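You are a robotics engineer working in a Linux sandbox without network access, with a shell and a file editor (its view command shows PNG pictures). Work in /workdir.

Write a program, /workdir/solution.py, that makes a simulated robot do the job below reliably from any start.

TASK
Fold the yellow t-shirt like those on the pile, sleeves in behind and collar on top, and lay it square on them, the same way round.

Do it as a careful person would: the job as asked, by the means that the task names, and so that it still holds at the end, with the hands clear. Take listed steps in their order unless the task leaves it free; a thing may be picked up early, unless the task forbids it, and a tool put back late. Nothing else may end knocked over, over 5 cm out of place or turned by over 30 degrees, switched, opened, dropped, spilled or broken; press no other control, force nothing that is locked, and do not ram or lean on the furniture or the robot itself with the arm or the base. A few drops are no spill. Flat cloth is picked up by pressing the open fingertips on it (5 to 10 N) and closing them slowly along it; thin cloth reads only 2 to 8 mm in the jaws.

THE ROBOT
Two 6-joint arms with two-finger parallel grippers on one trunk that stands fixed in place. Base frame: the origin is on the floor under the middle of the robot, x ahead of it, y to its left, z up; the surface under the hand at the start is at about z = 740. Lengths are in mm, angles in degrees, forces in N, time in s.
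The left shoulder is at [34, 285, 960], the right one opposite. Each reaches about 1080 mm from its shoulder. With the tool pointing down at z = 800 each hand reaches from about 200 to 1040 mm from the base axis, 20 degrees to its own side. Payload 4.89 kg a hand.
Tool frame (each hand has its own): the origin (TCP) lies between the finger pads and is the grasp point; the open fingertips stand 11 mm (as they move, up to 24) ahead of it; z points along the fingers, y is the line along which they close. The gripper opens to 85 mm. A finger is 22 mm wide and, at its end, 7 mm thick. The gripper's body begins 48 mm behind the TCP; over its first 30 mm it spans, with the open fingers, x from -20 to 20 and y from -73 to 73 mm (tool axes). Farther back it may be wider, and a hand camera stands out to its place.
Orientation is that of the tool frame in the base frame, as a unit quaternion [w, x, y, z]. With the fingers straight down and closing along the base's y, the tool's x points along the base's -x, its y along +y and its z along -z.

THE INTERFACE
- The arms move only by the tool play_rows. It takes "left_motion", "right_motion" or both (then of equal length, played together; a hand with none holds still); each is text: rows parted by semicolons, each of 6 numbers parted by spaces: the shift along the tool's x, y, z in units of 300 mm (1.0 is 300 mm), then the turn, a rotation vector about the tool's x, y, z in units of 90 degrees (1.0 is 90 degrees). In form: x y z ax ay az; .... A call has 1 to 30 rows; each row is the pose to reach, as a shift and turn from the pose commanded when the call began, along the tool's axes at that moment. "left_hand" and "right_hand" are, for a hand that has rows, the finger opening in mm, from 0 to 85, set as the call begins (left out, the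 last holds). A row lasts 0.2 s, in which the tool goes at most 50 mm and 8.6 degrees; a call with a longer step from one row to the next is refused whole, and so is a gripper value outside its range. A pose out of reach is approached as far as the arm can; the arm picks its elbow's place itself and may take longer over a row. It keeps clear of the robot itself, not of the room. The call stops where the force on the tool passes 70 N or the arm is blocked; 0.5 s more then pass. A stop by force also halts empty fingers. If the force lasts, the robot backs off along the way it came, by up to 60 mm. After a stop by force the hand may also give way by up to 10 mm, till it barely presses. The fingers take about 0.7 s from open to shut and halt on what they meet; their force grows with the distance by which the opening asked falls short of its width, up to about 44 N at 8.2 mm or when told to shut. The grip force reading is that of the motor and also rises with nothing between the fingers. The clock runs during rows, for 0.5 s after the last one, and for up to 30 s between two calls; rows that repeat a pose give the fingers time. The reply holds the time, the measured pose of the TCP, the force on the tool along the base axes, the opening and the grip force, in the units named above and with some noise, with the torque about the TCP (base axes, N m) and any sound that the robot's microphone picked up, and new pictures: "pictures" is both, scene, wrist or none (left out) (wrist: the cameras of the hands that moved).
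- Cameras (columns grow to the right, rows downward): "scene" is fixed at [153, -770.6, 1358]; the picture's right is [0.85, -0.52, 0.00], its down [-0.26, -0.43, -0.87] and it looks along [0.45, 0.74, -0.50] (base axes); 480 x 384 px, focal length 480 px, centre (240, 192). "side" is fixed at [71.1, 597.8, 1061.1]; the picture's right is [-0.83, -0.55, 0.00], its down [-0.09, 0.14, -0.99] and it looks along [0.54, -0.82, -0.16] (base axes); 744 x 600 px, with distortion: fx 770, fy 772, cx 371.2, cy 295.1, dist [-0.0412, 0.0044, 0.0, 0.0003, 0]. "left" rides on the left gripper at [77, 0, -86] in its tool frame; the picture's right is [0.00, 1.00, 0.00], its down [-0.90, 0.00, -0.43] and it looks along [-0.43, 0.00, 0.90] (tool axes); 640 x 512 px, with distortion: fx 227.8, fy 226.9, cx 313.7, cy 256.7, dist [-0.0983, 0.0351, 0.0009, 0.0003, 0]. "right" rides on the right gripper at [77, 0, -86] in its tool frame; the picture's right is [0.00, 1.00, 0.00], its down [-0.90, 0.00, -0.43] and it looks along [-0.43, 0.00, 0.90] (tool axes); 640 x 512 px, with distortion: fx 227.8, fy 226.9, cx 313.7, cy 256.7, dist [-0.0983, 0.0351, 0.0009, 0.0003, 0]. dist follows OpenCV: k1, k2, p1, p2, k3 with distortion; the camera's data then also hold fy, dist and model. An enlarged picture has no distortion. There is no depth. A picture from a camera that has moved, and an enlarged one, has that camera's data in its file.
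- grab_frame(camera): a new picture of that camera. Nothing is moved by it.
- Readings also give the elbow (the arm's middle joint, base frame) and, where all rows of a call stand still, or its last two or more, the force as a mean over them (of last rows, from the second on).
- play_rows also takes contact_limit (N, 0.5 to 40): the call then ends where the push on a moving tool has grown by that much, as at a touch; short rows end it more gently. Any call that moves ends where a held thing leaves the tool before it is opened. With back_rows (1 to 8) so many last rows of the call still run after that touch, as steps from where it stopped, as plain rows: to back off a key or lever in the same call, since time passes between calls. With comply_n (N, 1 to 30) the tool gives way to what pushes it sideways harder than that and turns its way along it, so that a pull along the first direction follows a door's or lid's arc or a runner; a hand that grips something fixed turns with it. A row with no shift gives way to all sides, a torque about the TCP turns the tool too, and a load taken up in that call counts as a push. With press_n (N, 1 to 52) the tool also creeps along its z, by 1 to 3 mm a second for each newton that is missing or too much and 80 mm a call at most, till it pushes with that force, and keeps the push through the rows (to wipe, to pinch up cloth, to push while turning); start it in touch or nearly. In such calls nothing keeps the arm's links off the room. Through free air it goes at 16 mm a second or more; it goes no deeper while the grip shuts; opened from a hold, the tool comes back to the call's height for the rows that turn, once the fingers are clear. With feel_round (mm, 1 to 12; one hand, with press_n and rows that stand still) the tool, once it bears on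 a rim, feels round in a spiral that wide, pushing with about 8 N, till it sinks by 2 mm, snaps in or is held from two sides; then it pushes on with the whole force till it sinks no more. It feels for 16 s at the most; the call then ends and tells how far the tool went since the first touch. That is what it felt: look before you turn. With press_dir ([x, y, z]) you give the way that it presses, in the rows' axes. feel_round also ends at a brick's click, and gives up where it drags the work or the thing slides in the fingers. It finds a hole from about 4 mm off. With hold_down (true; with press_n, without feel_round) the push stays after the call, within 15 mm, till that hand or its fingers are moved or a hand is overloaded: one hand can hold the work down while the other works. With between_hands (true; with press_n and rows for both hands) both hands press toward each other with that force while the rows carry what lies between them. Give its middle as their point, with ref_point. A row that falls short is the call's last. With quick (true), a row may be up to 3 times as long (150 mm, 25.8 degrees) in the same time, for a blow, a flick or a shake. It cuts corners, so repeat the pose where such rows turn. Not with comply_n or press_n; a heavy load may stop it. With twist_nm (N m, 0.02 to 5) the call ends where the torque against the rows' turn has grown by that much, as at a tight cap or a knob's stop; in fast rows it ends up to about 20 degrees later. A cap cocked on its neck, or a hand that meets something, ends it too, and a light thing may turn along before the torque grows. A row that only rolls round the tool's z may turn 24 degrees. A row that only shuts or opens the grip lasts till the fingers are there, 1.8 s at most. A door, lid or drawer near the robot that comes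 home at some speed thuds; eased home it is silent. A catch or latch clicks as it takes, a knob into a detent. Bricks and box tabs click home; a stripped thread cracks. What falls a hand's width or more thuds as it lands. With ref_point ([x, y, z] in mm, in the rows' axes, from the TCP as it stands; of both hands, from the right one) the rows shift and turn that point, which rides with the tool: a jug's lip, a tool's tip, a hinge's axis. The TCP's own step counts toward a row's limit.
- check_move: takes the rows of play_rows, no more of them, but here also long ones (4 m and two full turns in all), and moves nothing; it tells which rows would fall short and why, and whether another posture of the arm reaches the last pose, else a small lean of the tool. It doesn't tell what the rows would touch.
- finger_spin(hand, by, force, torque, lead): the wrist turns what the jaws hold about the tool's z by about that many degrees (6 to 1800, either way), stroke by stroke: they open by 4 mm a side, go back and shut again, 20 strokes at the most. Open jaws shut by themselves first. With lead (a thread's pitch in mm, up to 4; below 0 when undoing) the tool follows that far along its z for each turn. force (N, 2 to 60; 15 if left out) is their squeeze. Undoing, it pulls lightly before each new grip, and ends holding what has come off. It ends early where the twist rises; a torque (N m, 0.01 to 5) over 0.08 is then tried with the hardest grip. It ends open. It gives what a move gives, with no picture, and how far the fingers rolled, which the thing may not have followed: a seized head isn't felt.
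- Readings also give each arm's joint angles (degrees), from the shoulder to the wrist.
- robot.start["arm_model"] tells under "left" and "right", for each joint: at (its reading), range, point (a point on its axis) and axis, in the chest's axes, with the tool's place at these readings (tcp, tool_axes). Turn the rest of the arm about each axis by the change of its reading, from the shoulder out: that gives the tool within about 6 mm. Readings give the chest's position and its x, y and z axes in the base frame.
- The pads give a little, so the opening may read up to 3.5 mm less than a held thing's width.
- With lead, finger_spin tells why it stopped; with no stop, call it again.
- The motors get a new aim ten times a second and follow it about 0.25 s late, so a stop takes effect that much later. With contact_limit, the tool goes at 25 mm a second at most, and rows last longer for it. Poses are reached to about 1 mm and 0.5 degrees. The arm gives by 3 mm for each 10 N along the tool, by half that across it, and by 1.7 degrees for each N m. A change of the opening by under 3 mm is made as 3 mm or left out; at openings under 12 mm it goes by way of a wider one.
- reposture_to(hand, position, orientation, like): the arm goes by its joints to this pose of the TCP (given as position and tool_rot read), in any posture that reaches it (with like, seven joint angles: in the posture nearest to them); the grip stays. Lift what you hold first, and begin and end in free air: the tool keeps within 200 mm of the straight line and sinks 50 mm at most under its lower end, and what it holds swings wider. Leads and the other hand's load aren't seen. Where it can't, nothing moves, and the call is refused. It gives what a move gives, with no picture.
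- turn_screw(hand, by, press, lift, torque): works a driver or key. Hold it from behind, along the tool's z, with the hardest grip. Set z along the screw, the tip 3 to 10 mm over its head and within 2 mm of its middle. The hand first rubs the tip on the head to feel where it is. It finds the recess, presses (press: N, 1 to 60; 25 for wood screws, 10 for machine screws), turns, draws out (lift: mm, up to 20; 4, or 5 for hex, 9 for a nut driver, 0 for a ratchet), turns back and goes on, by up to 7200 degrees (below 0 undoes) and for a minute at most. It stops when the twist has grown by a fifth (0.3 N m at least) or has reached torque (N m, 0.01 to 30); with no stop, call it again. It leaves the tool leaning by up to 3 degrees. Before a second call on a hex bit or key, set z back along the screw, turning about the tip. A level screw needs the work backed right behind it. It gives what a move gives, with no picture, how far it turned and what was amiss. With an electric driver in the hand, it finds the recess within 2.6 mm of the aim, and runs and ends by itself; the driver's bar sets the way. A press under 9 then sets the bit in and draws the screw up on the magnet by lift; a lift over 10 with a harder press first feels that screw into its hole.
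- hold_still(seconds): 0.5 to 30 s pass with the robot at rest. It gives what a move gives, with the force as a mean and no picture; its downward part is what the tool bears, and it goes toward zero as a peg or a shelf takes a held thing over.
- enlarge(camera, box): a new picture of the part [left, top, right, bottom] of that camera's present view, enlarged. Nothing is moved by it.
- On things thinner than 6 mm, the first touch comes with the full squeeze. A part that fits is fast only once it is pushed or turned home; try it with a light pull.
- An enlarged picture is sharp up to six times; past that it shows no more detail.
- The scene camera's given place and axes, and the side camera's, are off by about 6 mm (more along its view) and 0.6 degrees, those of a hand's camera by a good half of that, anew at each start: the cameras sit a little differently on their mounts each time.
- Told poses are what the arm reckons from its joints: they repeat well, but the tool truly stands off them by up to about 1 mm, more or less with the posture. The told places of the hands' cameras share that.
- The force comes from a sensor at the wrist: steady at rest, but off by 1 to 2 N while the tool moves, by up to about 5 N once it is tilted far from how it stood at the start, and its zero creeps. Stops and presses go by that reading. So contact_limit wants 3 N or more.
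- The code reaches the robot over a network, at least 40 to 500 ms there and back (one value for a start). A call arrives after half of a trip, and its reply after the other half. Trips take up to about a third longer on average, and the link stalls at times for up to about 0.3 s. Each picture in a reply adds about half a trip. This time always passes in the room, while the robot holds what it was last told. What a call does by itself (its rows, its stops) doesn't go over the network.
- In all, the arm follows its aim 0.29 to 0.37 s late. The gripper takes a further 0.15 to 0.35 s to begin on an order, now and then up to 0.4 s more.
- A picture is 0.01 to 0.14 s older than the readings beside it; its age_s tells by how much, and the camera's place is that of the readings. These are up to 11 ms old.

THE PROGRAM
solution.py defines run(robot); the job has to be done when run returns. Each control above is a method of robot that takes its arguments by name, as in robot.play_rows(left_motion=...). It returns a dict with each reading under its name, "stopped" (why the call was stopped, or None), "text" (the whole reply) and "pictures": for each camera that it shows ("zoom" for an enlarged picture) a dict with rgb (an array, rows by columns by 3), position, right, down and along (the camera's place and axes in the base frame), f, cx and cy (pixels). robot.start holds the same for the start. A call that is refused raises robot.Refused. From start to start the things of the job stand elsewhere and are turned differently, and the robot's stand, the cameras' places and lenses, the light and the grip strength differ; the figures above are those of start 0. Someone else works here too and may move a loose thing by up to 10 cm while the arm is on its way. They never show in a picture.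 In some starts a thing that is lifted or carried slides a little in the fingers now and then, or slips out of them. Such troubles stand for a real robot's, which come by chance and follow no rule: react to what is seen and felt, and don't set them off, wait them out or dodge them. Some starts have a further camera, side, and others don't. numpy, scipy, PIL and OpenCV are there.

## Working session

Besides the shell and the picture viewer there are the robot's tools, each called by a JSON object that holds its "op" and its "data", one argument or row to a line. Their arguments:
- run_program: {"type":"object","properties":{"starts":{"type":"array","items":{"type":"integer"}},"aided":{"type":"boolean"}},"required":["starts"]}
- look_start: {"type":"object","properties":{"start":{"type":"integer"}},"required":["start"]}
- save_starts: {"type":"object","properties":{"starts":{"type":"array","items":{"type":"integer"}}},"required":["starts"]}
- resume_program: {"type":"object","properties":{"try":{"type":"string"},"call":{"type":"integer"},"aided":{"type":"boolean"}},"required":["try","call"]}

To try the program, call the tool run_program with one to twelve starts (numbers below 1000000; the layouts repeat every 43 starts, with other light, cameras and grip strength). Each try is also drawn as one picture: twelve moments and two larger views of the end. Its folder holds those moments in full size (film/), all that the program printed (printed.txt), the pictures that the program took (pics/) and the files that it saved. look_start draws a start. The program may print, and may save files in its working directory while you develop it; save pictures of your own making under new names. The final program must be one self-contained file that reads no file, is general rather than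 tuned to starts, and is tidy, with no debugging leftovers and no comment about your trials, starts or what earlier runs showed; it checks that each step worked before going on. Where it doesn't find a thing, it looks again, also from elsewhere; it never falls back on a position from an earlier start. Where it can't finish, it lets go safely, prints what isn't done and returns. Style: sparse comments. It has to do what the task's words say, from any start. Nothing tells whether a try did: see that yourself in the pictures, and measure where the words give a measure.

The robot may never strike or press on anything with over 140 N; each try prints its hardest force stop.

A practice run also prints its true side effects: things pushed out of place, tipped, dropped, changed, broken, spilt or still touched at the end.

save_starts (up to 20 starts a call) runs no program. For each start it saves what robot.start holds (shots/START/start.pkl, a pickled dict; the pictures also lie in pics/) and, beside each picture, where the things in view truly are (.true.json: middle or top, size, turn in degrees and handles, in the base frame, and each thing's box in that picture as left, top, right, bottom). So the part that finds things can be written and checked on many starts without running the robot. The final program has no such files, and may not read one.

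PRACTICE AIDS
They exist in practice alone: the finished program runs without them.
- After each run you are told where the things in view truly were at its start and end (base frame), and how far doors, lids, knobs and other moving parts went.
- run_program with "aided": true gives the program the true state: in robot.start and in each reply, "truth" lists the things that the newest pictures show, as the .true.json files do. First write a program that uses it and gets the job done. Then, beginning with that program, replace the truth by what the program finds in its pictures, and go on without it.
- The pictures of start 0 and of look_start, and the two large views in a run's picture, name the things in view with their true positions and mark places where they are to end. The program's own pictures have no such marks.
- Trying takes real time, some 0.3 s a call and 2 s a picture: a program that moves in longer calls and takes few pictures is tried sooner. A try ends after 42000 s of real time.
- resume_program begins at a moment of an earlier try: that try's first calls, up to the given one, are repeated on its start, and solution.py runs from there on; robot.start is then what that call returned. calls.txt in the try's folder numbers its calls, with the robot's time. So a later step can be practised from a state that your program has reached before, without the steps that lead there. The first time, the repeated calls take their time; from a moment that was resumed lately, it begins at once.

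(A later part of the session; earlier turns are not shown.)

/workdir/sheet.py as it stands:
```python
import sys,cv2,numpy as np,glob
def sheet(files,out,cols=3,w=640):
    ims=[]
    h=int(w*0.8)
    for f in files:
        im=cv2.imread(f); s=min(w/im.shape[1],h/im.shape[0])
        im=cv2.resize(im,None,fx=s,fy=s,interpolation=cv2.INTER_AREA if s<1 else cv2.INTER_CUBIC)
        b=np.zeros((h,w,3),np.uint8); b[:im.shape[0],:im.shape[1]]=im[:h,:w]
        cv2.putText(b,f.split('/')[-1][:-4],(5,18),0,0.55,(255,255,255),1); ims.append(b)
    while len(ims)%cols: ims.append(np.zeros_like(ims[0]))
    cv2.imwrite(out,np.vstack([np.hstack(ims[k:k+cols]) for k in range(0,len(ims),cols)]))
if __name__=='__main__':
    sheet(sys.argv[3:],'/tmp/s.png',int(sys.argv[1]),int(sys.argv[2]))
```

{"op": "run_program", "data": {
  "starts": [1,3,8,9,11,12,14,18],
  "aided": true
}}

```text
start 1: the program ran to its end; ended at 90 s after 42 calls; force stops 0; side effects: none; picture: runs/007_start1/film.png
truly, at the start (base frame, mm): yellow t-shirt middle [561.0, 61.0, 742.0], its own corners (two of the hem, then the upper outer ends) [[353.0, -134.0, 742.0], [309.0, 196.0, 742.0], [642.0, 326.0, 743.0], [707.0, -174.0, 743.0]], the middle of its top edge [762.0, 88.0, 742.0], 100% lying open; folded blue t-shirt middle [548.0, -412.0, 771.0], turned -105.0 degrees; folded grey t-shirt middle [557.0, -413.0, 750.0], turned -108.0 degrees
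truly, at the end (base frame, mm): yellow t-shirt middle [553.0, -423.0, 798.0], its own corners (two of the hem, then the upper outer ends) [[678.0, -386.0, 773.0], [616.0, -526.0, 778.0], [616.0, -401.0, 793.0], [593.0, -478.0, 801.0]], the middle of its top edge [635.0, -438.0, 786.0], 28% lying open; folded blue t-shirt middle [548.0, -412.0, 771.0], turned -105.0 degrees; folded grey t-shirt middle [557.0, -413.0, 750.0], turned -108.0 degrees
02. -101. -100.  -99. -100. -100. -100.] hi [93. 91. 91. 90. 90. 90. 91. 91. 91. 92. 92. 92.]
above t=42.7 None | l p=[327.4, 106.8, 773.0] F=[0.4, -0.4, 0.3] open=36.5 g=0.2 | r p=[334.2, -21.4, 773.8] F=[1.2, -0.2, 0.0] open=36.5 g=0.0
press t=44.2 None | l p=[327.3, 106.8, 766.6] F=[-0.2, 0.6, 6.5] open=36.8 g=0.3 | r p=[334.5, -20.7, 767.0] F=[1.0, -1.9, 7.6] open=36.8 g=1.1
shut t=46.1 None | l p=[327.6, 106.3, 768.1] F=[0.8, -1.8, 7.6] open=3.2 g=32.2 | r p=[335.5, -20.2, 768.8] F=[2.4, 0.2, 6.8] open=3.2 g=31.5
half t=49.3 None | l p=[584.9, 123.1, 939.0] F=[-0.1, -0.5, -0.4] open=3.2 g=32.1 | r p=[593.4, -5.5, 938.7] F=[1.0, 1.0, 0.1] open=3.2 g=32.1
laid t=51.7 None | l p=[710.5, 131.8, 783.2] F=[-0.1, -0.4, 0.2] open=3.2 g=31.7 | r p=[718.8, 4.3, 783.1] F=[1.7, -0.3, 0.0] open=3.2 g=31.8
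real 976.9438743591309
PACK corners [[214.0, 90.0], [214.0, -97.0], [405.0, -97.0], [416.0, 79.0]] own [[419.0, -46.0], [425.0, 48.0], [329.0, -43.0], [324.0, 33.0]] neck [412.  -5.] top 783.0 0.27
extent u 203.0 424.0 lo [-110. -110. -109. -109. -109. -109. -109. -108. -106. -104. -104. -105.] hi [90. 90. 89. 89. 89. 89. 90. 92. 92. 91. 92. 90.]
above t=64.5 None | l p=[600.2, 440.2, 900.0] F=[0.9, -0.9, 0.0] open=85.1 g=0.1 | r p=[537.5, 55.8, 772.9] F=[1.1, -0.3, -0.2] open=40.3 g=0.0
press t=66.1 None | l p=[600.1, 440.2, 900.1] F=[0.5, -1.0, 0.0] open=85.1 g=0.1 | r p=[537.7, 56.0, 768.2] F=[0.4, -0.8, 6.4] open=40.8 g=0.3
shut t=68.2 None | l p=[600.1, 440.2, 900.1] F=[0.6, -1.0, 0.1] open=85.1 g=0.0 | r p=[537.7, 56.3, 769.0] F=[0.3, 0.6, 6.1] open=3.5 g=32.6
hang t=71.7 None | l p=[600.2, 440.2, 900.0] F=[0.5, -1.1, 0.0] open=85.1 g=0.0 | r p=[671.1, 65.6, 1045.9] F=[0.4, 0.5, -1.3] open=3.2 g=31.9
over t=77.6 None | l p=[546.5, 8.7, 901.0] F=[1.0, -0.6, 0.1] open=85.1 g=0.1 | r p=[686.4, -449.2, 1049.9] F=[1.2, -0.6, -0.7] open=3.2 g=31.8
laying t=80.5 None | l p=[546.5, 8.9, 901.0] F=[0.7, -0.9, 0.2] open=85.1 g=0.2 | r p=[572.1, -417.8, 913.0] F=[1.2, -0.2, 0.3] open=3.2 g=31.5
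laid t=83.0 None | l p=[546.5, 9.0, 901.0] F=[0.7, -0.9, -0.3] open=85.1 g=0.0 | r p=[456.4, -386.4, 820.5] F=[2.3, -0.9, 0.5] open=3.2 g=31.5
off t=86.4 None | l p=[546.4, 9.0, 901.0] F=[0.7, -0.8, -0.3] open=85.1 g=0.0 | r p=[417.1, -376.9, 879.7] F=[0.8, 0.4, -1.1] open=30.4 g=0.1
END corners [[-86.0, -88.0], [94.0, -108.0], [124.0, 67.0], [-67.0, 84.0]] own [[119.0, 59.0], [95.0, -93.0], [63.0, 28.0], [61.0, -52.0]] neck [91. -3.] 786.0 top 833.0 0.28
real 1274.030061006546

start 3: the program ran to its end; ended at 106 s after 42 calls; force stops 0; side effects: none; picture: runs/007_start3/film.png
truly, at the start (base frame, mm): yellow t-shirt middle [551.0, 34.0, 742.0], its own corners (two of the hem, then the upper outer ends) [[347.0, -166.0, 742.0], [297.0, 163.0, 742.0], [626.0, 300.0, 743.0], [702.0, -199.0, 743.0]], the middle of its top edge [751.0, 64.0, 742.0], 100% lying open; folded blue t-shirt middle [597.0, -353.0, 771.0], turned -118.0 degrees; folded grey t-shirt middle [605.0, -351.0, 750.0], turned -121.0 degrees
truly, at the end (base frame, mm): yellow t-shirt middle [608.0, -363.0, 804.0], its own corners (two of the hem, then the upper outer ends) [[666.0, -356.0, 783.0], [634.0, -391.0, 784.0], [698.0, -392.0, 783.0], [648.0, -429.0, 789.0]], the middle of its top edge [680.0, -408.0, 788.0], 22% lying open; folded blue t-shirt middle [597.0, -353.0, 771.0], turned -118.0 degrees; folded grey t-shirt middle [605.0, -351.0, 750.0], turned -121.0 degrees
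5. -93. -93. -93. -93. -91.] hi [95. 95. 95. 94. 94. 94. 94. 93. 93. 93. 94. 93.]
above t=44.1 None | l p=[311.7, 67.1, 772.6] F=[-0.1, -0.4, 0.5] open=36.5 g=0.0 | r p=[327.6, -61.3, 773.1] F=[-0.9, -0.1, 0.6] open=36.8 g=0.1
press t=45.9 None | l p=[312.1, 67.4, 767.3] F=[-0.4, 0.0, 5.0] open=36.5 g=0.6 | r p=[328.1, -61.5, 767.5] F=[-0.6, -0.2, 5.6] open=36.8 g=0.6
shut t=48.3 None | l p=[313.0, 66.8, 768.8] F=[1.3, -0.3, 7.2] open=3.2 g=33.9 | r p=[328.5, -61.2, 768.7] F=[0.5, 0.2, 6.6] open=3.2 g=33.8
half t=52.0 None | l p=[570.9, 94.9, 938.4] F=[0.1, -0.6, -0.3] open=3.2 g=34.0 | r p=[586.5, -31.8, 938.8] F=[-0.2, 0.4, 0.3] open=3.2 g=33.8
laid t=55.2 None | l p=[695.2, 110.2, 783.1] F=[0.9, -0.1, 0.8] open=3.2 g=33.6 | r p=[709.7, -17.0, 783.2] F=[-0.5, 0.1, 1.3] open=3.2 g=33.9
real 1029.167629480362
PACK corners [[209.0, 92.0], [218.0, -93.0], [421.0, -85.0], [411.0, 91.0]] own [[422.0, -41.0], [417.0, 39.0], [335.0, -32.0], [331.0, 44.0]] neck [415.  -3.] top 780.0 0.28
extent u 208.0 431.0 lo [-99. -99. -99. -99. -99. -98. -97. -96. -95. -95. -95. -94.] hi [93. 93. 93. 93. 93. 93. 93. 93. 93. 93. 93. 93.]
above t=70.7 None | l p=[569.1, 413.8, 900.0] F=[-3.2, -0.8, -3.0] open=85.1 g=0.0 | r p=[533.8, 27.2, 773.5] F=[-0.7, 0.1, 0.6] open=55.2 g=0.0
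press t=72.5 None | l p=[569.1, 413.7, 900.0] F=[-3.0, -1.0, -2.9] open=85.1 g=0.0 | r p=[534.1, 27.4, 768.2] F=[-1.4, -0.4, 3.1] open=55.2 g=0.3
shut t=78.9 None | l p=[569.0, 413.7, 900.1] F=[-3.0, -0.2, -2.8] open=85.1 g=0.1 | r p=[533.9, 27.3, 770.3] F=[-1.4, -0.5, 7.0] open=4.8 g=6.3
hang t=82.8 None | l p=[569.2, 413.7, 899.9] F=[-3.0, -0.5, -3.5] open=85.1 g=0.0 | r p=[667.0, 39.7, 1048.5] F=[-0.3, -0.1, -0.5] open=4.5 g=6.2
over t=90.4 None | l p=[597.6, 66.8, 900.3] F=[-2.6, -0.6, -3.4] open=85.1 g=0.0 | r p=[724.6, -420.9, 1050.8] F=[-0.7, 0.2, -0.4] open=4.5 g=5.1
laying t=93.5 None | l p=[597.6, 67.1, 900.1] F=[-2.2, 0.0, -3.4] open=85.1 g=0.0 | r p=[618.6, -365.4, 913.1] F=[0.0, -0.2, -0.2] open=4.5 g=5.3
laid t=96.7 None | l p=[597.6, 67.1, 900.1] F=[-2.4, -0.1, -3.5] open=85.1 g=0.2 | r p=[513.0, -307.8, 820.3] F=[0.2, -0.5, 0.9] open=4.5 g=5.9
off t=101.0 None | l p=[597.6, 67.1, 900.2] F=[-2.5, -0.3, -2.7] open=85.1 g=0.0 | r p=[477.0, -289.6, 879.6] F=[-0.2, -0.4, -0.3] open=30.4 g=0.0
END corners [[-69.0, -73.0], [121.0, -67.0], [117.0, 46.0], [-66.0, 78.0]] own [[62.0, 30.0], [51.0, -16.0], [107.0, 13.0], [81.0, -43.0]] neck [ 99. -10.] 788.0 top 843.0 0.22
real 1409.9838132858276

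start 8: the program ran to its end; ended at 107 s after 44 calls; force stops 0; side effects: none; picture: runs/007_start8/film.png
truly, at the start (base frame, mm): yellow t-shirt middle [576.0, 52.0, 742.0], its own corners (two of the hem, then the upper outer ends) [[361.0, -136.0, 742.0], [329.0, 195.0, 742.0], [666.0, 314.0, 743.0], [714.0, -189.0, 743.0]], the middle of its top edge [778.0, 71.0, 742.0], 100% lying open; folded blue t-shirt middle [493.0, -484.0, 771.0], turned -75.0 degrees; folded grey t-shirt middle [502.0, -477.0, 750.0], turned -77.0 degrees
truly, at the end (base frame, mm): yellow t-shirt middle [494.0, -481.0, 804.0], its own corners (two of the hem, then the upper outer ends) [[564.0, -431.0, 798.0], [555.0, -465.0, 785.0], [545.0, -433.0, 816.0], [564.0, -500.0, 795.0]], the middle of its top edge [575.0, -451.0, 794.0], 21% lying open; folded blue t-shirt middle [493.0, -484.0, 771.0], turned -75.0 degrees; folded grey t-shirt middle [502.0, -477.0, 750.0], turned -77.0 degrees
 open=36.8 g=0.4 | r p=[352.3, -24.0, 766.1] F=[-0.6, -1.2, 5.6] open=36.4 g=0.2
shut t=49.5 None | l p=[344.9, 104.3, 768.3] F=[1.7, -1.3, 6.0] open=3.2 g=21.3 | r p=[353.2, -23.5, 767.9] F=[0.6, 0.5, 7.2] open=3.6 g=20.8
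half t=53.4 None | l p=[602.4, 118.4, 940.1] F=[0.4, -1.0, -0.7] open=3.2 g=20.9 | r p=[609.6, -9.3, 939.0] F=[-0.7, -0.1, -0.3] open=3.2 g=20.6
laid t=56.8 None | l p=[728.2, 124.9, 782.8] F=[0.4, -0.7, 1.0] open=3.2 g=21.1 | r p=[735.5, -1.1, 782.4] F=[-0.4, 0.1, 0.7] open=3.2 g=20.5
real 1053.740249633789
PACK corners [[210.0, 91.0], [217.0, -98.0], [408.0, -95.0], [409.0, 88.0]] own [[425.0, -45.0], [423.0, 47.0], [331.0, -34.0], [327.0, 32.0]] neck [415.  -3.] top 787.0 0.28
extent u 203.0 425.0 lo [-105. -103. -102. -101. -100. -100.  -99.  -99.  -99.  -99.  -99.  -99.] hi [91. 91. 91. 91. 91. 92. 92. 92. 90. 89. 89. 90.]
above t=73.0 None | l p=[621.1, 435.3, 899.9] F=[0.1, -1.4, -0.3] open=85.3 g=0.0 | r p=[546.6, 51.4, 777.2] F=[-0.7, -0.1, 0.3] open=50.4 g=0.0
in t=74.7 None | l p=[621.1, 435.3, 899.8] F=[0.4, -1.6, -0.3] open=85.3 g=0.0 | r p=[570.6, 52.8, 777.6] F=[-1.1, 0.4, -0.3] open=50.4 g=0.1
close t=76.6 None | l p=[621.0, 435.2, 899.8] F=[0.4, -1.3, -0.4] open=85.3 g=0.1 | r p=[563.8, 51.9, 773.6] F=[-0.5, 0.1, 0.1] open=31.6 g=0.0
close t=79.0 None | l p=[621.1, 435.2, 899.8] F=[0.4, -1.3, -0.2] open=85.3 g=0.2 | r p=[555.7, 52.7, 768.8] F=[-0.5, 0.4, 0.3] open=12.7 g=0.0
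shut t=81.0 None | l p=[621.0, 435.3, 899.8] F=[0.5, -1.2, -0.5] open=85.3 g=0.0 | r p=[555.5, 52.5, 769.5] F=[-0.5, 0.5, 1.5] open=4.1 g=20.8
hang t=85.1 None | l p=[621.2, 435.3, 899.7] F=[0.4, -0.6, 0.0] open=85.3 g=0.0 | r p=[701.5, 61.1, 1049.4] F=[-0.2, -0.2, -1.1] open=3.6 g=21.3
over t=91.9 None | l p=[492.7, -64.0, 899.5] F=[0.3, -0.1, 0.0] open=85.3 g=0.0 | r p=[631.8, -447.4, 1051.8] F=[-0.1, 0.3, -0.6] open=3.6 g=21.1
laying t=95.2 None | l p=[492.7, -63.7, 899.4] F=[0.5, -0.3, -0.2] open=85.3 g=0.1 | r p=[512.1, -478.7, 918.7] F=[0.2, 0.3, -0.4] open=3.6 g=20.4
laid t=98.5 None | l p=[492.7, -63.6, 899.5] F=[0.4, -0.3, -0.2] open=85.3 g=0.1 | r p=[391.7, -510.0, 820.1] F=[0.5, 0.2, 0.3] open=3.6 g=20.5
off t=102.9 None | l p=[492.7, -63.6, 899.5] F=[0.6, -0.3, -0.5] open=85.3 g=0.0 | r p=[352.8, -521.7, 879.8] F=[0.0, -0.1, -0.8] open=29.5 g=0.1
END corners [[-73.0, 86.0], [-86.0, -55.0], [106.0, -58.0], [98.0, 47.0]] own [[82.0, 33.0], [65.0, 2.0], [63.0, 36.0], [64.0, -34.0]] neck [88. 11.] 794.0 top 843.0 0.21
real 1411.5081470012665

start 9: the program ran to its end; ended at 92 s after 44 calls; force stops 0; side effects: none; picture: runs/007_start9/film.png
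truly, at the start (base frame, mm): yellow t-shirt middle [540.0, -65.0, 742.0], its own corners (two of the hem, then the upper outer ends) [[284.0, -193.0, 742.0], [337.0, 136.0, 742.0], [693.0, 166.0, 743.0], [615.0, -330.0, 741.0]], the middle of its top edge [739.0, -98.0, 742.0], 100% lying open; folded blue t-shirt middle [473.0, -469.0, 771.0], turned -117.0 degrees; folded grey t-shirt middle [481.0, -465.0, 750.0], turned -120.0 degrees
truly, at the end (base frame, mm): yellow t-shirt middle [456.0, -456.0, 795.0], its own corners (two of the hem, then the upper outer ends) [[611.0, -412.0, 744.0], [526.0, -547.0, 790.0], [492.0, -442.0, 787.0], [450.0, -504.0, 796.0]], the middle of its top edge [548.0, -513.0, 784.0], 28% lying open; folded blue t-shirt middle [473.0, -469.0, 771.0], turned -117.0 degrees; folded grey t-shirt middle [481.0, -465.0, 750.0], turned -120.0 degrees
| r p=[300.1, -87.3, 766.9] F=[-0.9, -1.6, 6.0] open=36.9 g=0.5
shut t=42.9 None | l p=[323.9, 40.2, 768.2] F=[1.5, -2.5, 7.5] open=3.2 g=40.9 | r p=[300.5, -87.0, 768.5] F=[1.9, -0.4, 7.6] open=3.2 g=40.0
half t=46.2 None | l p=[577.8, -8.4, 938.0] F=[0.0, 0.1, -0.5] open=2.9 g=40.8 | r p=[556.0, -132.7, 939.3] F=[-0.5, 0.0, -0.9] open=3.2 g=40.7
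laid t=48.8 None | l p=[701.1, -28.9, 783.2] F=[0.7, -0.2, 0.4] open=2.9 g=41.0 | r p=[678.5, -155.9, 783.2] F=[-0.3, 0.2, 0.1] open=3.2 g=40.9
real 1015.4924869537354
PACK corners [[225.0, -98.0], [430.0, -80.0], [418.0, 92.0], [216.0, 88.0]] own [[430.0, -38.0], [427.0, 38.0], [332.0, -35.0], [330.0, 31.0]] neck [417. -10.] top 783.0 0.27
extent u 211.0 431.0 lo [-101. -101. -100.  -99.  -99.  -99.  -99.  -99.  -99.  -99.  -99.  -98.] hi [85. 85. 86. 87. 88. 88. 89. 89. 91. 92. 92. 93.]
above t=62.0 None | l p=[669.2, 297.2, 900.4] F=[-1.8, -0.1, -1.9] open=85.1 g=0.1 | r p=[496.4, -57.7, 781.4] F=[2.0, 3.3, 1.8] open=50.4 g=0.1
in t=63.6 None | l p=[669.2, 297.1, 900.4] F=[-2.0, -0.5, -2.2] open=85.1 g=0.1 | r p=[531.1, -63.0, 781.3] F=[2.0, 3.7, 1.4] open=50.4 g=0.3
close t=65.0 None | l p=[669.2, 297.1, 900.4] F=[-2.1, -0.5, -2.0] open=85.1 g=0.1 | r p=[526.1, -63.1, 773.8] F=[2.6, 3.7, 1.4] open=32.5 g=0.0
close t=67.1 None | l p=[669.2, 297.1, 900.4] F=[-2.2, -0.1, -2.0] open=85.1 g=0.0 | r p=[520.8, -61.1, 766.9] F=[2.6, 3.9, 2.0] open=11.6 g=0.0
shut t=68.9 None | l p=[669.2, 297.1, 900.4] F=[-1.9, -0.3, -1.7] open=85.1 g=0.1 | r p=[520.8, -61.1, 767.3] F=[2.8, 3.6, 2.2] open=4.0 g=41.0
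hang t=72.8 None | l p=[669.2, 297.1, 900.4] F=[-1.6, -0.6, -2.2] open=85.1 g=0.1 | r p=[671.1, -87.9, 1048.1] F=[-0.7, 0.6, -1.6] open=4.0 g=40.8
over t=78.9 None | l p=[473.5, -48.9, 900.9] F=[-1.4, -0.7, -1.4] open=85.1 g=0.1 | r p=[599.6, -534.1, 1049.2] F=[-0.6, 0.2, -1.2] open=3.6 g=40.6
laying t=81.9 None | l p=[473.6, -48.8, 900.9] F=[-1.5, 0.0, -1.7] open=85.1 g=0.1 | r p=[495.6, -480.1, 911.3] F=[-0.4, -0.5, -1.3] open=3.6 g=41.3
laid t=84.5 None | l p=[473.6, -48.8, 900.9] F=[-1.6, -0.4, -1.7] open=85.1 g=0.0 | r p=[388.8, -425.8, 821.0] F=[0.4, 0.0, 0.4] open=3.6 g=41.1
off t=87.9 None | l p=[473.6, -48.8, 900.9] F=[-1.6, -0.6, -1.8] open=85.1 g=0.0 | r p=[352.4, -408.5, 879.6] F=[-0.9, -0.2, -0.3] open=29.6 g=0.0
END corners [[-113.0, -84.0], [86.0, -81.0], [97.0, 113.0], [-103.0, 94.0]] own [[97.0, 113.0], [83.0, -45.0], [5.0, 33.0], [-5.0, -42.0]] neck [87. -5.] 784.0 top 841.0 0.28
real 1375.5082502365112

start 11: the program ran to its end; ended at 96 s after 44 calls; force stops 0; side effects: none; picture: runs/007_start11/film.png
truly, at the start (base frame, mm): yellow t-shirt middle [522.0, -49.0, 742.0], its own corners (two of the hem, then the upper outer ends) [[261.0, -165.0, 742.0], [328.0, 161.0, 742.0], [685.0, 175.0, 743.0], [580.0, -318.0, 741.0]], the middle of its top edge [720.0, -90.0, 742.0], 100% lying open; folded blue t-shirt middle [524.0, -505.0, 771.0], turned -108.0 degrees; folded grey t-shirt middle [534.0, -505.0, 750.0], turned -110.0 degrees
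truly, at the end (base frame, mm): yellow t-shirt middle [495.0, -495.0, 798.0], its own corners (two of the hem, then the upper outer ends) [[628.0, -463.0, 792.0], [574.0, -579.0, 790.0], [525.0, -466.0, 788.0], [498.0, -544.0, 792.0]], the middle of its top edge [598.0, -534.0, 793.0], 25% lying open; folded blue t-shirt middle [524.0, -505.0, 771.0], turned -108.0 degrees; folded grey t-shirt middle [534.0, -505.0, 750.0], turned -110.0 degrees
=0.2 | r p=[286.3, -57.4, 767.4] F=[-0.4, -0.5, 3.2] open=36.1 g=0.5
shut t=44.8 None | l p=[316.4, 66.3, 768.4] F=[0.1, -1.6, 8.5] open=2.8 g=42.4 | r p=[286.8, -57.4, 768.7] F=[1.2, 0.6, 6.1] open=2.8 g=42.7
half t=48.3 None | l p=[566.6, 9.4, 939.4] F=[-1.3, -0.5, -0.6] open=2.8 g=43.2 | r p=[539.3, -116.1, 939.1] F=[-0.5, 0.4, 0.1] open=2.8 g=42.5
laid t=51.1 None | l p=[690.2, -17.8, 783.0] F=[-0.6, -0.8, -0.1] open=2.8 g=43.0 | r p=[661.9, -143.3, 783.0] F=[-0.2, 0.6, 1.6] open=2.8 g=42.6
real 980.8269417285919
PACK corners [[221.0, -95.0], [411.0, -91.0], [419.0, 87.0], [218.0, 93.0]] own [[423.0, -44.0], [423.0, 44.0], [326.0, -36.0], [329.0, 43.0]] neck [418.  -0.] top 779.0 0.27
extent u 217.0 433.0 lo [-102. -102. -102. -102. -103. -103. -104. -104. -105. -104. -102. -101.] hi [89. 89. 89. 90. 90. 90. 90. 90. 90. 89. 90. 89.]
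above t=65.0 None | l p=[671.9, 308.7, 899.5] F=[-2.5, 0.2, -0.5] open=85.1 g=0.1 | r p=[492.1, -39.4, 778.7] F=[0.9, -0.2, 1.0] open=45.1 g=0.1
in t=66.5 None | l p=[671.9, 308.7, 899.5] F=[-2.6, 0.2, -0.2] open=85.1 g=0.1 | r p=[518.9, -44.8, 778.5] F=[0.2, -0.3, 0.3] open=45.1 g=0.1
close t=68.1 None | l p=[671.8, 308.6, 899.5] F=[-2.5, -0.2, -0.5] open=85.1 g=0.1 | r p=[514.6, -44.6, 773.5] F=[0.8, -0.8, 0.8] open=29.1 g=0.1
close t=69.5 None | l p=[671.8, 308.7, 899.5] F=[-2.5, 0.2, -0.3] open=85.1 g=0.1 | r p=[508.5, -43.2, 768.6] F=[1.2, -0.6, 1.3] open=12.9 g=0.2
shut t=71.6 None | l p=[671.8, 308.7, 899.5] F=[-2.3, 0.1, 0.0] open=85.1 g=0.1 | r p=[508.6, -43.1, 769.5] F=[1.6, -0.4, 4.0] open=3.9 g=42.9
hang t=75.5 None | l p=[671.9, 308.7, 899.4] F=[-2.7, -0.3, -0.3] open=85.1 g=0.0 | r p=[653.0, -74.9, 1042.7] F=[-0.3, 0.7, -0.8] open=3.6 g=42.9
over t=81.8 None | l p=[525.9, -84.9, 900.9] F=[-1.7, 0.0, -1.5] open=85.1 g=0.1 | r p=[660.6, -549.8, 1046.3] F=[0.0, 0.5, -0.4] open=3.6 g=42.4
laying t=84.9 None | l p=[525.8, -84.8, 900.9] F=[-1.4, 0.4, -1.3] open=85.1 g=0.1 | r p=[543.5, -511.0, 914.0] F=[0.5, -0.1, 0.2] open=3.6 g=42.8
laid t=87.7 None | l p=[525.8, -84.8, 901.0] F=[-1.6, 0.4, -1.2] open=85.1 g=0.1 | r p=[426.6, -473.1, 821.5] F=[1.5, -0.2, 1.4] open=3.6 g=42.6
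off t=91.6 None | l p=[525.8, -84.8, 901.0] F=[-1.7, 0.3, -1.4] open=85.1 g=0.0 | r p=[387.4, -460.7, 879.6] F=[-0.2, 0.2, -0.7] open=29.7 g=0.1
END corners [[-118.0, -91.0], [73.0, -82.0], [86.0, 83.0], [-108.0, 84.0]] own [[86.0, 72.0], [70.0, -55.0], [-11.0, 37.0], [-13.0, -45.0]] neck [79. -5.] 793.0 top 837.0 0.25
real 1406.2407212257385

start 12: the program ran to its end; ended at 93 s after 42 calls; force stops 0; side effects: none; picture: runs/007_start12/film.png
truly, at the start (base frame, mm): yellow t-shirt middle [549.0, 24.0, 742.0], its own corners (two of the hem, then the upper outer ends) [[329.0, -158.0, 742.0], [306.0, 174.0, 742.0], [646.0, 284.0, 743.0], [681.0, -219.0, 743.0]], the middle of its top edge [751.0, 39.0, 742.0], 100% lying open; folded blue t-shirt middle [436.0, -453.0, 771.0], turned -110.0 degrees; folded grey t-shirt middle [445.0, -449.0, 750.0], turned -113.0 degrees
truly, at the end (base frame, mm): yellow t-shirt middle [400.0, -373.0, 790.0], its own corners (two of the hem, then the upper outer ends) [[410.0, -475.0, 803.0], [405.0, -511.0, 805.0], [408.0, -306.0, 755.0], [355.0, -298.0, 768.0]], the middle of its top edge [392.0, -241.0, 742.0], 26% lying open; folded blue t-shirt middle [436.0, -453.0, 771.0], turned -110.0 degrees; folded grey t-shirt middle [445.0, -449.0, 750.0], turned -113.0 degrees
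  -96.  -97.  -98.  -97.] hi [91. 91. 90. 89. 89. 89. 88. 88. 87. 85. 85. 84.]
above t=39.9 None | l p=[315.8, 77.7, 774.1] F=[0.3, 0.9, 0.2] open=36.4 g=0.1 | r p=[324.6, -50.0, 772.1] F=[0.3, -0.2, 0.1] open=36.0 g=0.1
press t=41.5 None | l p=[316.4, 77.0, 767.6] F=[-0.7, 1.5, 6.2] open=36.7 g=0.5 | r p=[325.0, -49.3, 766.3] F=[0.0, -1.3, 7.0] open=36.4 g=1.2
shut t=43.5 None | l p=[316.4, 76.1, 768.6] F=[1.1, -0.7, 8.0] open=3.6 g=23.9 | r p=[325.9, -48.7, 767.8] F=[1.7, 0.5, 7.3] open=3.6 g=23.8
half t=47.1 None | l p=[576.0, 92.7, 938.8] F=[-0.2, 0.1, 0.4] open=3.2 g=24.0 | r p=[581.8, -36.6, 938.9] F=[-0.4, 0.3, -0.1] open=3.6 g=23.8
laid t=49.9 None | l p=[700.5, 99.1, 782.3] F=[-0.1, -0.1, 0.3] open=3.2 g=23.6 | r p=[707.9, -29.6, 783.1] F=[0.4, 0.1, 0.8] open=3.6 g=24.6
real 1014.2164471149445
PACK corners [[211.0, 91.0], [219.0, -97.0], [422.0, -95.0], [420.0, 89.0]] own [[432.0, -46.0], [424.0, 41.0], [332.0, -29.0], [327.0, 34.0]] neck [412.   6.] top 781.0 0.28
extent u 208.0 429.0 lo [-100.  -99.  -97.  -97.  -96.  -96.  -96.  -95.  -94.  -93.  -96.  -98.] hi [92. 93. 92. 92. 91. 92. 92. 93. 93. 92. 92. 92.]
above t=64.2 None | l p=[592.8, 408.8, 899.6] F=[2.9, 1.5, -1.1] open=85.2 g=0.0 | r p=[712.9, 35.8, 772.6] F=[0.1, 0.4, 0.1] open=54.7 g=0.1
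press t=65.9 None | l p=[592.8, 408.8, 899.6] F=[2.6, 1.9, -1.0] open=85.2 g=0.1 | r p=[713.3, 35.7, 764.1] F=[-0.5, -0.3, 4.6] open=55.3 g=1.4
shut t=68.7 None | l p=[592.8, 408.8, 899.6] F=[2.6, 1.5, -1.0] open=85.2 g=0.1 | r p=[713.3, 36.2, 768.1] F=[-0.5, 0.4, 5.8] open=4.8 g=24.6
hang t=72.4 None | l p=[593.0, 408.8, 899.4] F=[2.8, 2.0, -0.9] open=85.2 g=0.1 | r p=[581.8, 28.2, 1047.2] F=[0.2, 0.2, -0.7] open=4.8 g=24.5
over t=79.0 None | l p=[437.2, -33.7, 901.8] F=[3.1, 3.0, -1.0] open=85.2 g=0.1 | r p=[285.4, -397.4, 1048.9] F=[0.1, 0.1, -0.5] open=4.4 g=23.8
laying t=82.0 None | l p=[437.2, -33.6, 901.8] F=[2.6, 3.2, -1.0] open=85.2 g=0.0 | r p=[399.9, -439.2, 912.3] F=[-0.6, 0.4, -0.3] open=4.4 g=23.7
laid t=84.7 None | l p=[437.2, -33.6, 901.8] F=[2.4, 2.7, -1.6] open=85.2 g=0.1 | r p=[510.8, -479.8, 820.4] F=[-0.6, 0.4, 0.6] open=4.4 g=24.0
off t=88.4 None | l p=[437.2, -33.7, 901.7] F=[2.3, 3.0, -1.4] open=85.2 g=0.2 | r p=[549.2, -494.1, 879.6] F=[-0.2, 0.1, -0.1] open=30.4 g=0.1
END corners [[-203.0, 159.0], [-11.0, -85.0], [102.0, 5.0], [-57.0, 192.0]] own [[-17.0, -30.0], [-9.0, -65.0], [-77.0, 129.0], [-129.0, 118.0]] neck [-114.  184.] 742.0 top 866.0 0.26
real 1350.0491976737976

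start 14: the program ran to its end; ended at 109 s after 44 calls; force stops 0; side effects: none; picture: runs/007_start14/film.png
truly, at the start (base frame, mm): yellow t-shirt middle [598.0, 34.0, 742.0], its own corners (two of the hem, then the upper outer ends) [[352.0, -111.0, 742.0], [383.0, 221.0, 742.0], [727.0, 274.0, 741.0], [690.0, -226.0, 743.0]], the middle of its top edge [799.0, 17.0, 742.0], 100% lying open; folded blue t-shirt middle [604.0, -394.0, 771.0], turned -92.0 degrees; folded grey t-shirt middle [614.0, -391.0, 750.0], turned -94.0 degrees
truly, at the end (base frame, mm): yellow t-shirt middle [591.0, -393.0, 798.0], its own corners (two of the hem, then the upper outer ends) [[714.0, -330.0, 783.0], [691.0, -464.0, 792.0], [598.0, -354.0, 805.0], [604.0, -434.0, 793.0]], the middle of its top edge [705.0, -412.0, 783.0], 27% lying open; folded blue t-shirt middle [604.0, -394.0, 771.0], turned -92.0 degrees; folded grey t-shirt middle [614.0, -391.0, 750.0], turned -94.0 degrees
pen=36.3 g=0.0 | r p=[363.7, -4.3, 766.8] F=[-0.3, -0.5, 7.1] open=36.3 g=0.5
shut t=47.4 None | l p=[374.9, 120.0, 769.6] F=[1.6, -0.2, 6.6] open=2.6 g=41.4 | r p=[364.1, -3.7, 768.2] F=[1.4, -0.8, 7.2] open=3.3 g=41.7
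half t=51.2 None | l p=[632.7, 98.3, 939.7] F=[0.0, 0.1, 1.0] open=2.6 g=41.9 | r p=[621.4, -29.1, 938.3] F=[-0.9, 0.2, -0.7] open=3.3 g=41.6
laid t=54.6 None | l p=[756.0, 86.7, 781.5] F=[0.5, -0.7, 1.0] open=2.6 g=42.0 | r p=[745.6, -41.7, 782.2] F=[0.2, 0.5, 0.2] open=3.3 g=42.2
real 1047.974154472351
PACK corners [[218.0, -99.0], [421.0, -88.0], [420.0, 86.0], [217.0, 88.0]] own [[426.0, -49.0], [423.0, 48.0], [323.0, -44.0], [324.0, 39.0]] neck [413.  -3.] top 778.0 0.27
extent u 210.0 429.0 lo [-102. -102. -102. -101. -101. -101. -100. -100. -100.  -99.  -99.  -99.] hi [93. 94. 94. 95. 95. 95. 95. 95. 96. 95. 96. 95.]
above t=70.8 None | l p=[695.0, 408.9, 900.6] F=[-0.5, -0.6, 0.2] open=85.1 g=0.0 | r p=[552.1, 41.0, 780.7] F=[-3.9, 0.1, 0.0] open=50.5 g=0.0
in t=72.6 None | l p=[695.0, 408.9, 900.6] F=[-0.2, -0.5, 0.2] open=85.1 g=0.0 | r p=[587.4, 37.5, 781.2] F=[-4.7, 0.5, 1.0] open=50.5 g=0.3
close t=74.6 None | l p=[695.1, 408.9, 900.5] F=[-0.6, -0.5, 0.2] open=85.1 g=0.1 | r p=[582.4, 37.9, 774.7] F=[-4.0, -0.1, 0.9] open=32.3 g=0.0
close t=76.9 None | l p=[695.0, 408.9, 900.5] F=[-0.3, -0.5, 0.2] open=85.1 g=0.0 | r p=[576.8, 38.4, 766.6] F=[-3.0, 0.3, 0.8] open=15.2 g=0.1
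shut t=82.9 None | l p=[695.1, 408.9, 900.5] F=[-0.4, -0.5, 0.2] open=85.1 g=0.0 | r p=[576.9, 38.5, 766.8] F=[-2.8, -0.1, 0.9] open=5.6 g=5.3
hang t=87.1 None | l p=[695.1, 408.9, 900.4] F=[-0.1, 0.1, -0.5] open=85.1 g=0.1 | r p=[726.6, 25.5, 1047.4] F=[-0.6, 0.0, -1.4] open=4.0 g=41.9
over t=93.8 None | l p=[604.6, 25.5, 900.2] F=[-0.1, -0.1, 0.0] open=85.1 g=0.1 | r p=[747.7, -399.3, 1048.3] F=[-0.8, 0.6, -0.3] open=3.6 g=41.9
laying t=97.2 None | l p=[604.8, 25.9, 900.2] F=[-0.3, -0.6, -0.3] open=85.1 g=0.1 | r p=[622.8, -393.6, 911.1] F=[-0.4, -0.6, 0.0] open=3.6 g=42.2
laid t=100.4 None | l p=[604.6, 26.2, 900.5] F=[-0.2, -0.2, -0.1] open=85.1 g=0.1 | r p=[499.1, -390.7, 818.2] F=[-1.6, -0.1, 1.0] open=3.6 g=42.2
off t=104.6 None | l p=[604.7, 26.0, 900.4] F=[-0.1, -0.6, 0.0] open=85.1 g=0.0 | r p=[458.2, -389.0, 877.9] F=[-1.2, -0.4, 0.5] open=30.4 g=0.0
END corners [[-80.0, 89.0], [-111.0, -85.0], [101.0, -82.0], [90.0, 96.0]] own [[108.0, 68.0], [89.0, -67.0], [-7.0, 40.0], [1.0, -40.0]] neck [102. -14.] 783.0 top 831.0 0.27
real 1452.4303033351898

start 18: the program ran to its end; ended at 98 s after 42 calls; force stops 0; side effects: none; picture: runs/007_start18/film.png
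truly, at the start (base frame, mm): yellow t-shirt middle [621.0, 43.0, 742.0], its own corners (two of the hem, then the upper outer ends) [[430.0, -170.0, 742.0], [359.0, 156.0, 742.0], [679.0, 313.0, 743.0], [787.0, -179.0, 743.0]], the middle of its top edge [819.0, 86.0, 742.0], 100% lying open; folded blue t-shirt middle [568.0, -432.0, 771.0], turned -64.0 degrees; folded grey t-shirt middle [575.0, -423.0, 750.0], turned -67.0 degrees
truly, at the end (base frame, mm): yellow t-shirt middle [579.0, -433.0, 802.0], its own corners (two of the hem, then the upper outer ends) [[625.0, -308.0, 774.0], [677.0, -447.0, 786.0], [603.0, -379.0, 799.0], [645.0, -448.0, 800.0]], the middle of its top edge [659.0, -403.0, 783.0], 24% lying open; folded blue t-shirt middle [568.0, -432.0, 771.0], turned -64.0 degrees; folded grey t-shirt middle [575.0, -423.0, 750.0], turned -67.0 degrees
.  -98.] hi [95. 94. 92. 91. 90. 91. 91. 90. 89. 88. 87. 86.]
above t=43.9 None | l p=[383.0, 59.6, 772.3] F=[0.4, -0.2, 0.3] open=36.9 g=0.1 | r p=[410.2, -66.0, 772.5] F=[-0.4, -0.2, 0.2] open=36.5 g=0.0
press t=45.7 None | l p=[383.6, 59.4, 767.0] F=[-0.1, 0.4, 6.7] open=36.9 g=0.7 | r p=[410.7, -65.0, 766.2] F=[-0.2, -1.5, 5.4] open=36.5 g=0.7
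shut t=47.8 None | l p=[383.9, 59.0, 768.6] F=[1.9, -1.7, 7.9] open=3.2 g=31.7 | r p=[411.5, -64.2, 767.4] F=[1.3, -1.3, 7.0] open=3.2 g=31.8
half t=51.5 None | l p=[637.7, 111.8, 938.5] F=[0.2, 0.2, -0.8] open=3.2 g=32.0 | r p=[663.8, -12.6, 938.5] F=[-0.1, -0.4, -0.2] open=3.2 g=31.8
laid t=54.5 None | l p=[759.5, 137.8, 783.8] F=[0.7, -0.2, 0.4] open=3.2 g=31.5 | r p=[786.5, 13.4, 782.5] F=[0.1, -0.6, 0.7] open=3.2 g=32.2
real 1003.7701761722565
PACK corners [[215.0, 86.0], [216.0, -101.0], [422.0, -92.0], [414.0, 91.0]] own [[426.0, -45.0], [425.0, 41.0], [322.0, -48.0], [332.0, 24.0]] neck [415.  -8.] top 775.0 0.28
extent u 208.0 426.0 lo [-110. -109. -109. -109. -109. -109. -109. -108. -106. -106. -106. -106.] hi [88. 88. 89. 89. 90. 90. 90. 91. 91. 90. 90. 89.]
above t=70.0 None | l p=[605.6, 428.2, 899.6] F=[-1.2, -2.4, -0.3] open=85.1 g=0.1 | r p=[601.7, 40.0, 773.0] F=[0.4, 0.2, 0.6] open=34.0 g=0.8
press t=71.8 None | l p=[605.4, 428.2, 899.7] F=[-1.0, -2.5, -0.1] open=85.1 g=0.1 | r p=[602.4, 40.1, 768.3] F=[-0.8, -1.1, 5.4] open=34.0 g=0.4
shut t=73.9 None | l p=[605.4, 428.2, 899.8] F=[-1.0, -2.4, -0.2] open=85.1 g=0.0 | r p=[602.3, 39.7, 768.0] F=[-1.4, -1.3, 7.2] open=3.2 g=32.1
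hang t=77.7 None | l p=[605.6, 428.2, 899.6] F=[-0.9, -2.6, -0.4] open=85.1 g=0.2 | r p=[730.4, 66.5, 1044.4] F=[0.1, -0.6, -1.2] open=3.2 g=31.7
over t=84.7 None | l p=[568.3, -11.2, 900.1] F=[-1.1, -1.9, -0.1] open=85.1 g=0.0 | r p=[696.6, -368.7, 1044.3] F=[0.0, -0.3, -1.0] open=3.2 g=31.6
laying t=87.9 None | l p=[568.5, -11.2, 899.9] F=[-1.0, -2.1, -0.3] open=85.1 g=0.1 | r p=[589.9, -421.0, 911.3] F=[0.1, -0.1, 0.0] open=3.2 g=31.4
laid t=90.9 None | l p=[568.5, -11.3, 900.0] F=[-1.1, -2.0, -0.1] open=85.1 g=0.0 | r p=[482.7, -473.6, 820.5] F=[1.3, -0.4, 0.7] open=3.2 g=31.7
off t=95.1 None | l p=[568.4, -11.3, 900.0] F=[-1.3, -2.0, -0.2] open=85.1 g=0.1 | r p=[446.5, -491.9, 880.6] F=[-0.5, -0.3, -0.3] open=30.4 g=0.1
END corners [[-95.0, 41.0], [-90.0, -82.0], [96.0, -71.0], [106.0, 86.0]] own [[106.0, 86.0], [91.0, -61.0], [55.0, 32.0], [62.0, -48.0]] neck [ 95. -14.] 783.0 top 840.0 0.24
real 1315.8932456970215
```

```bash
cd /workdir/runs; ls 007_start1; python3 ../sheet.py 5 400 007_start9/d*.jpg
```

```text
calls.txt
d01_two.jpg
d02_two_obl.jpg
d03_hemshut.jpg
d04_half.jpg
d05_hemlaid.jpg
d06_three.jpg
d07_three_obl.jpg
d08_shut.jpg
d09_hang.jpg
d10_hang.jpg
d11_laying.jpg
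d12_laid.jpg
d13_end.jpg
d14_end_obl.jpg
film
film.png
pics
printed.txt
solution.py
```

View /tmp/s.png

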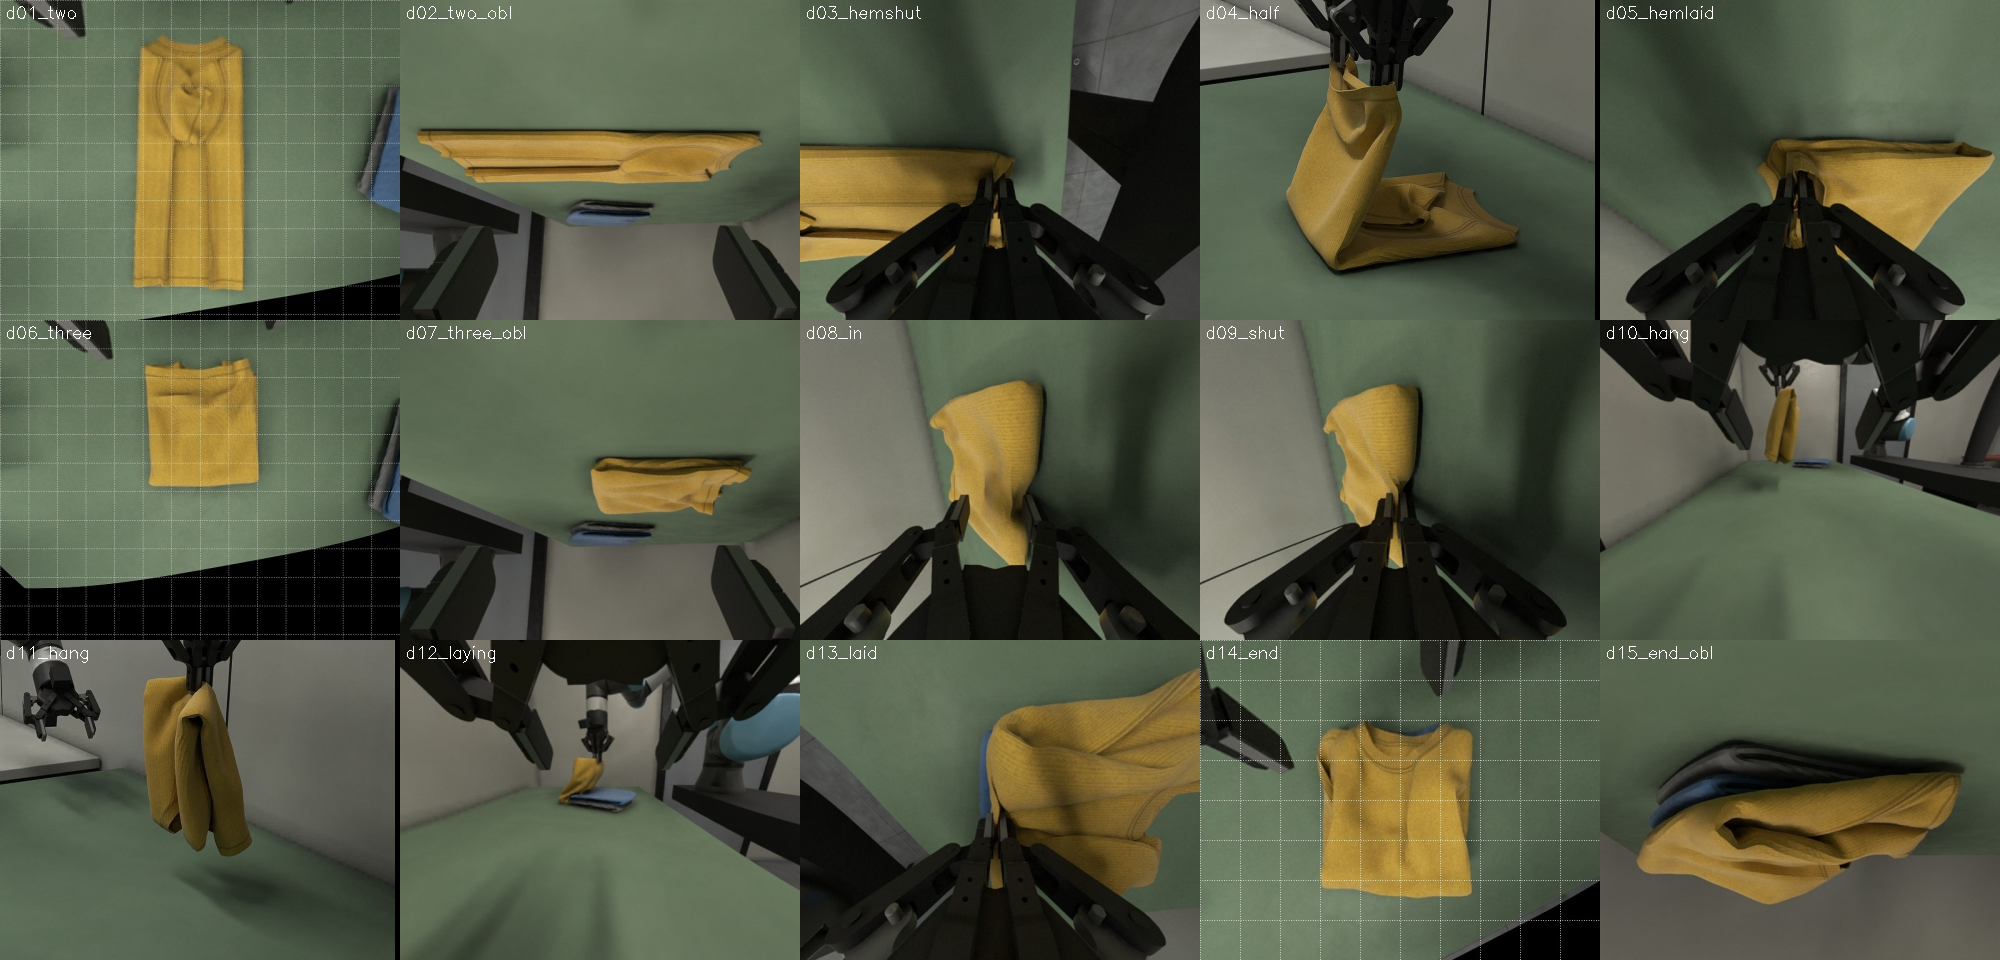

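```bash
cd /workdir/runs; L=""; for s in 1 3 8 11 14 18; do L="$L $(ls 007_start$s/d*_three.jpg) $(ls 007_start$s/d*_hang.jpg | tail -1) $(ls 007_start$s/d*_end.jpg) $(ls 007_start$s/d*_end_obl.jpg)"; done; python3 ../sheet.py 8 250 $L;  python3 ../sheet.py 4 400 $L
```

```text
(no output)
```

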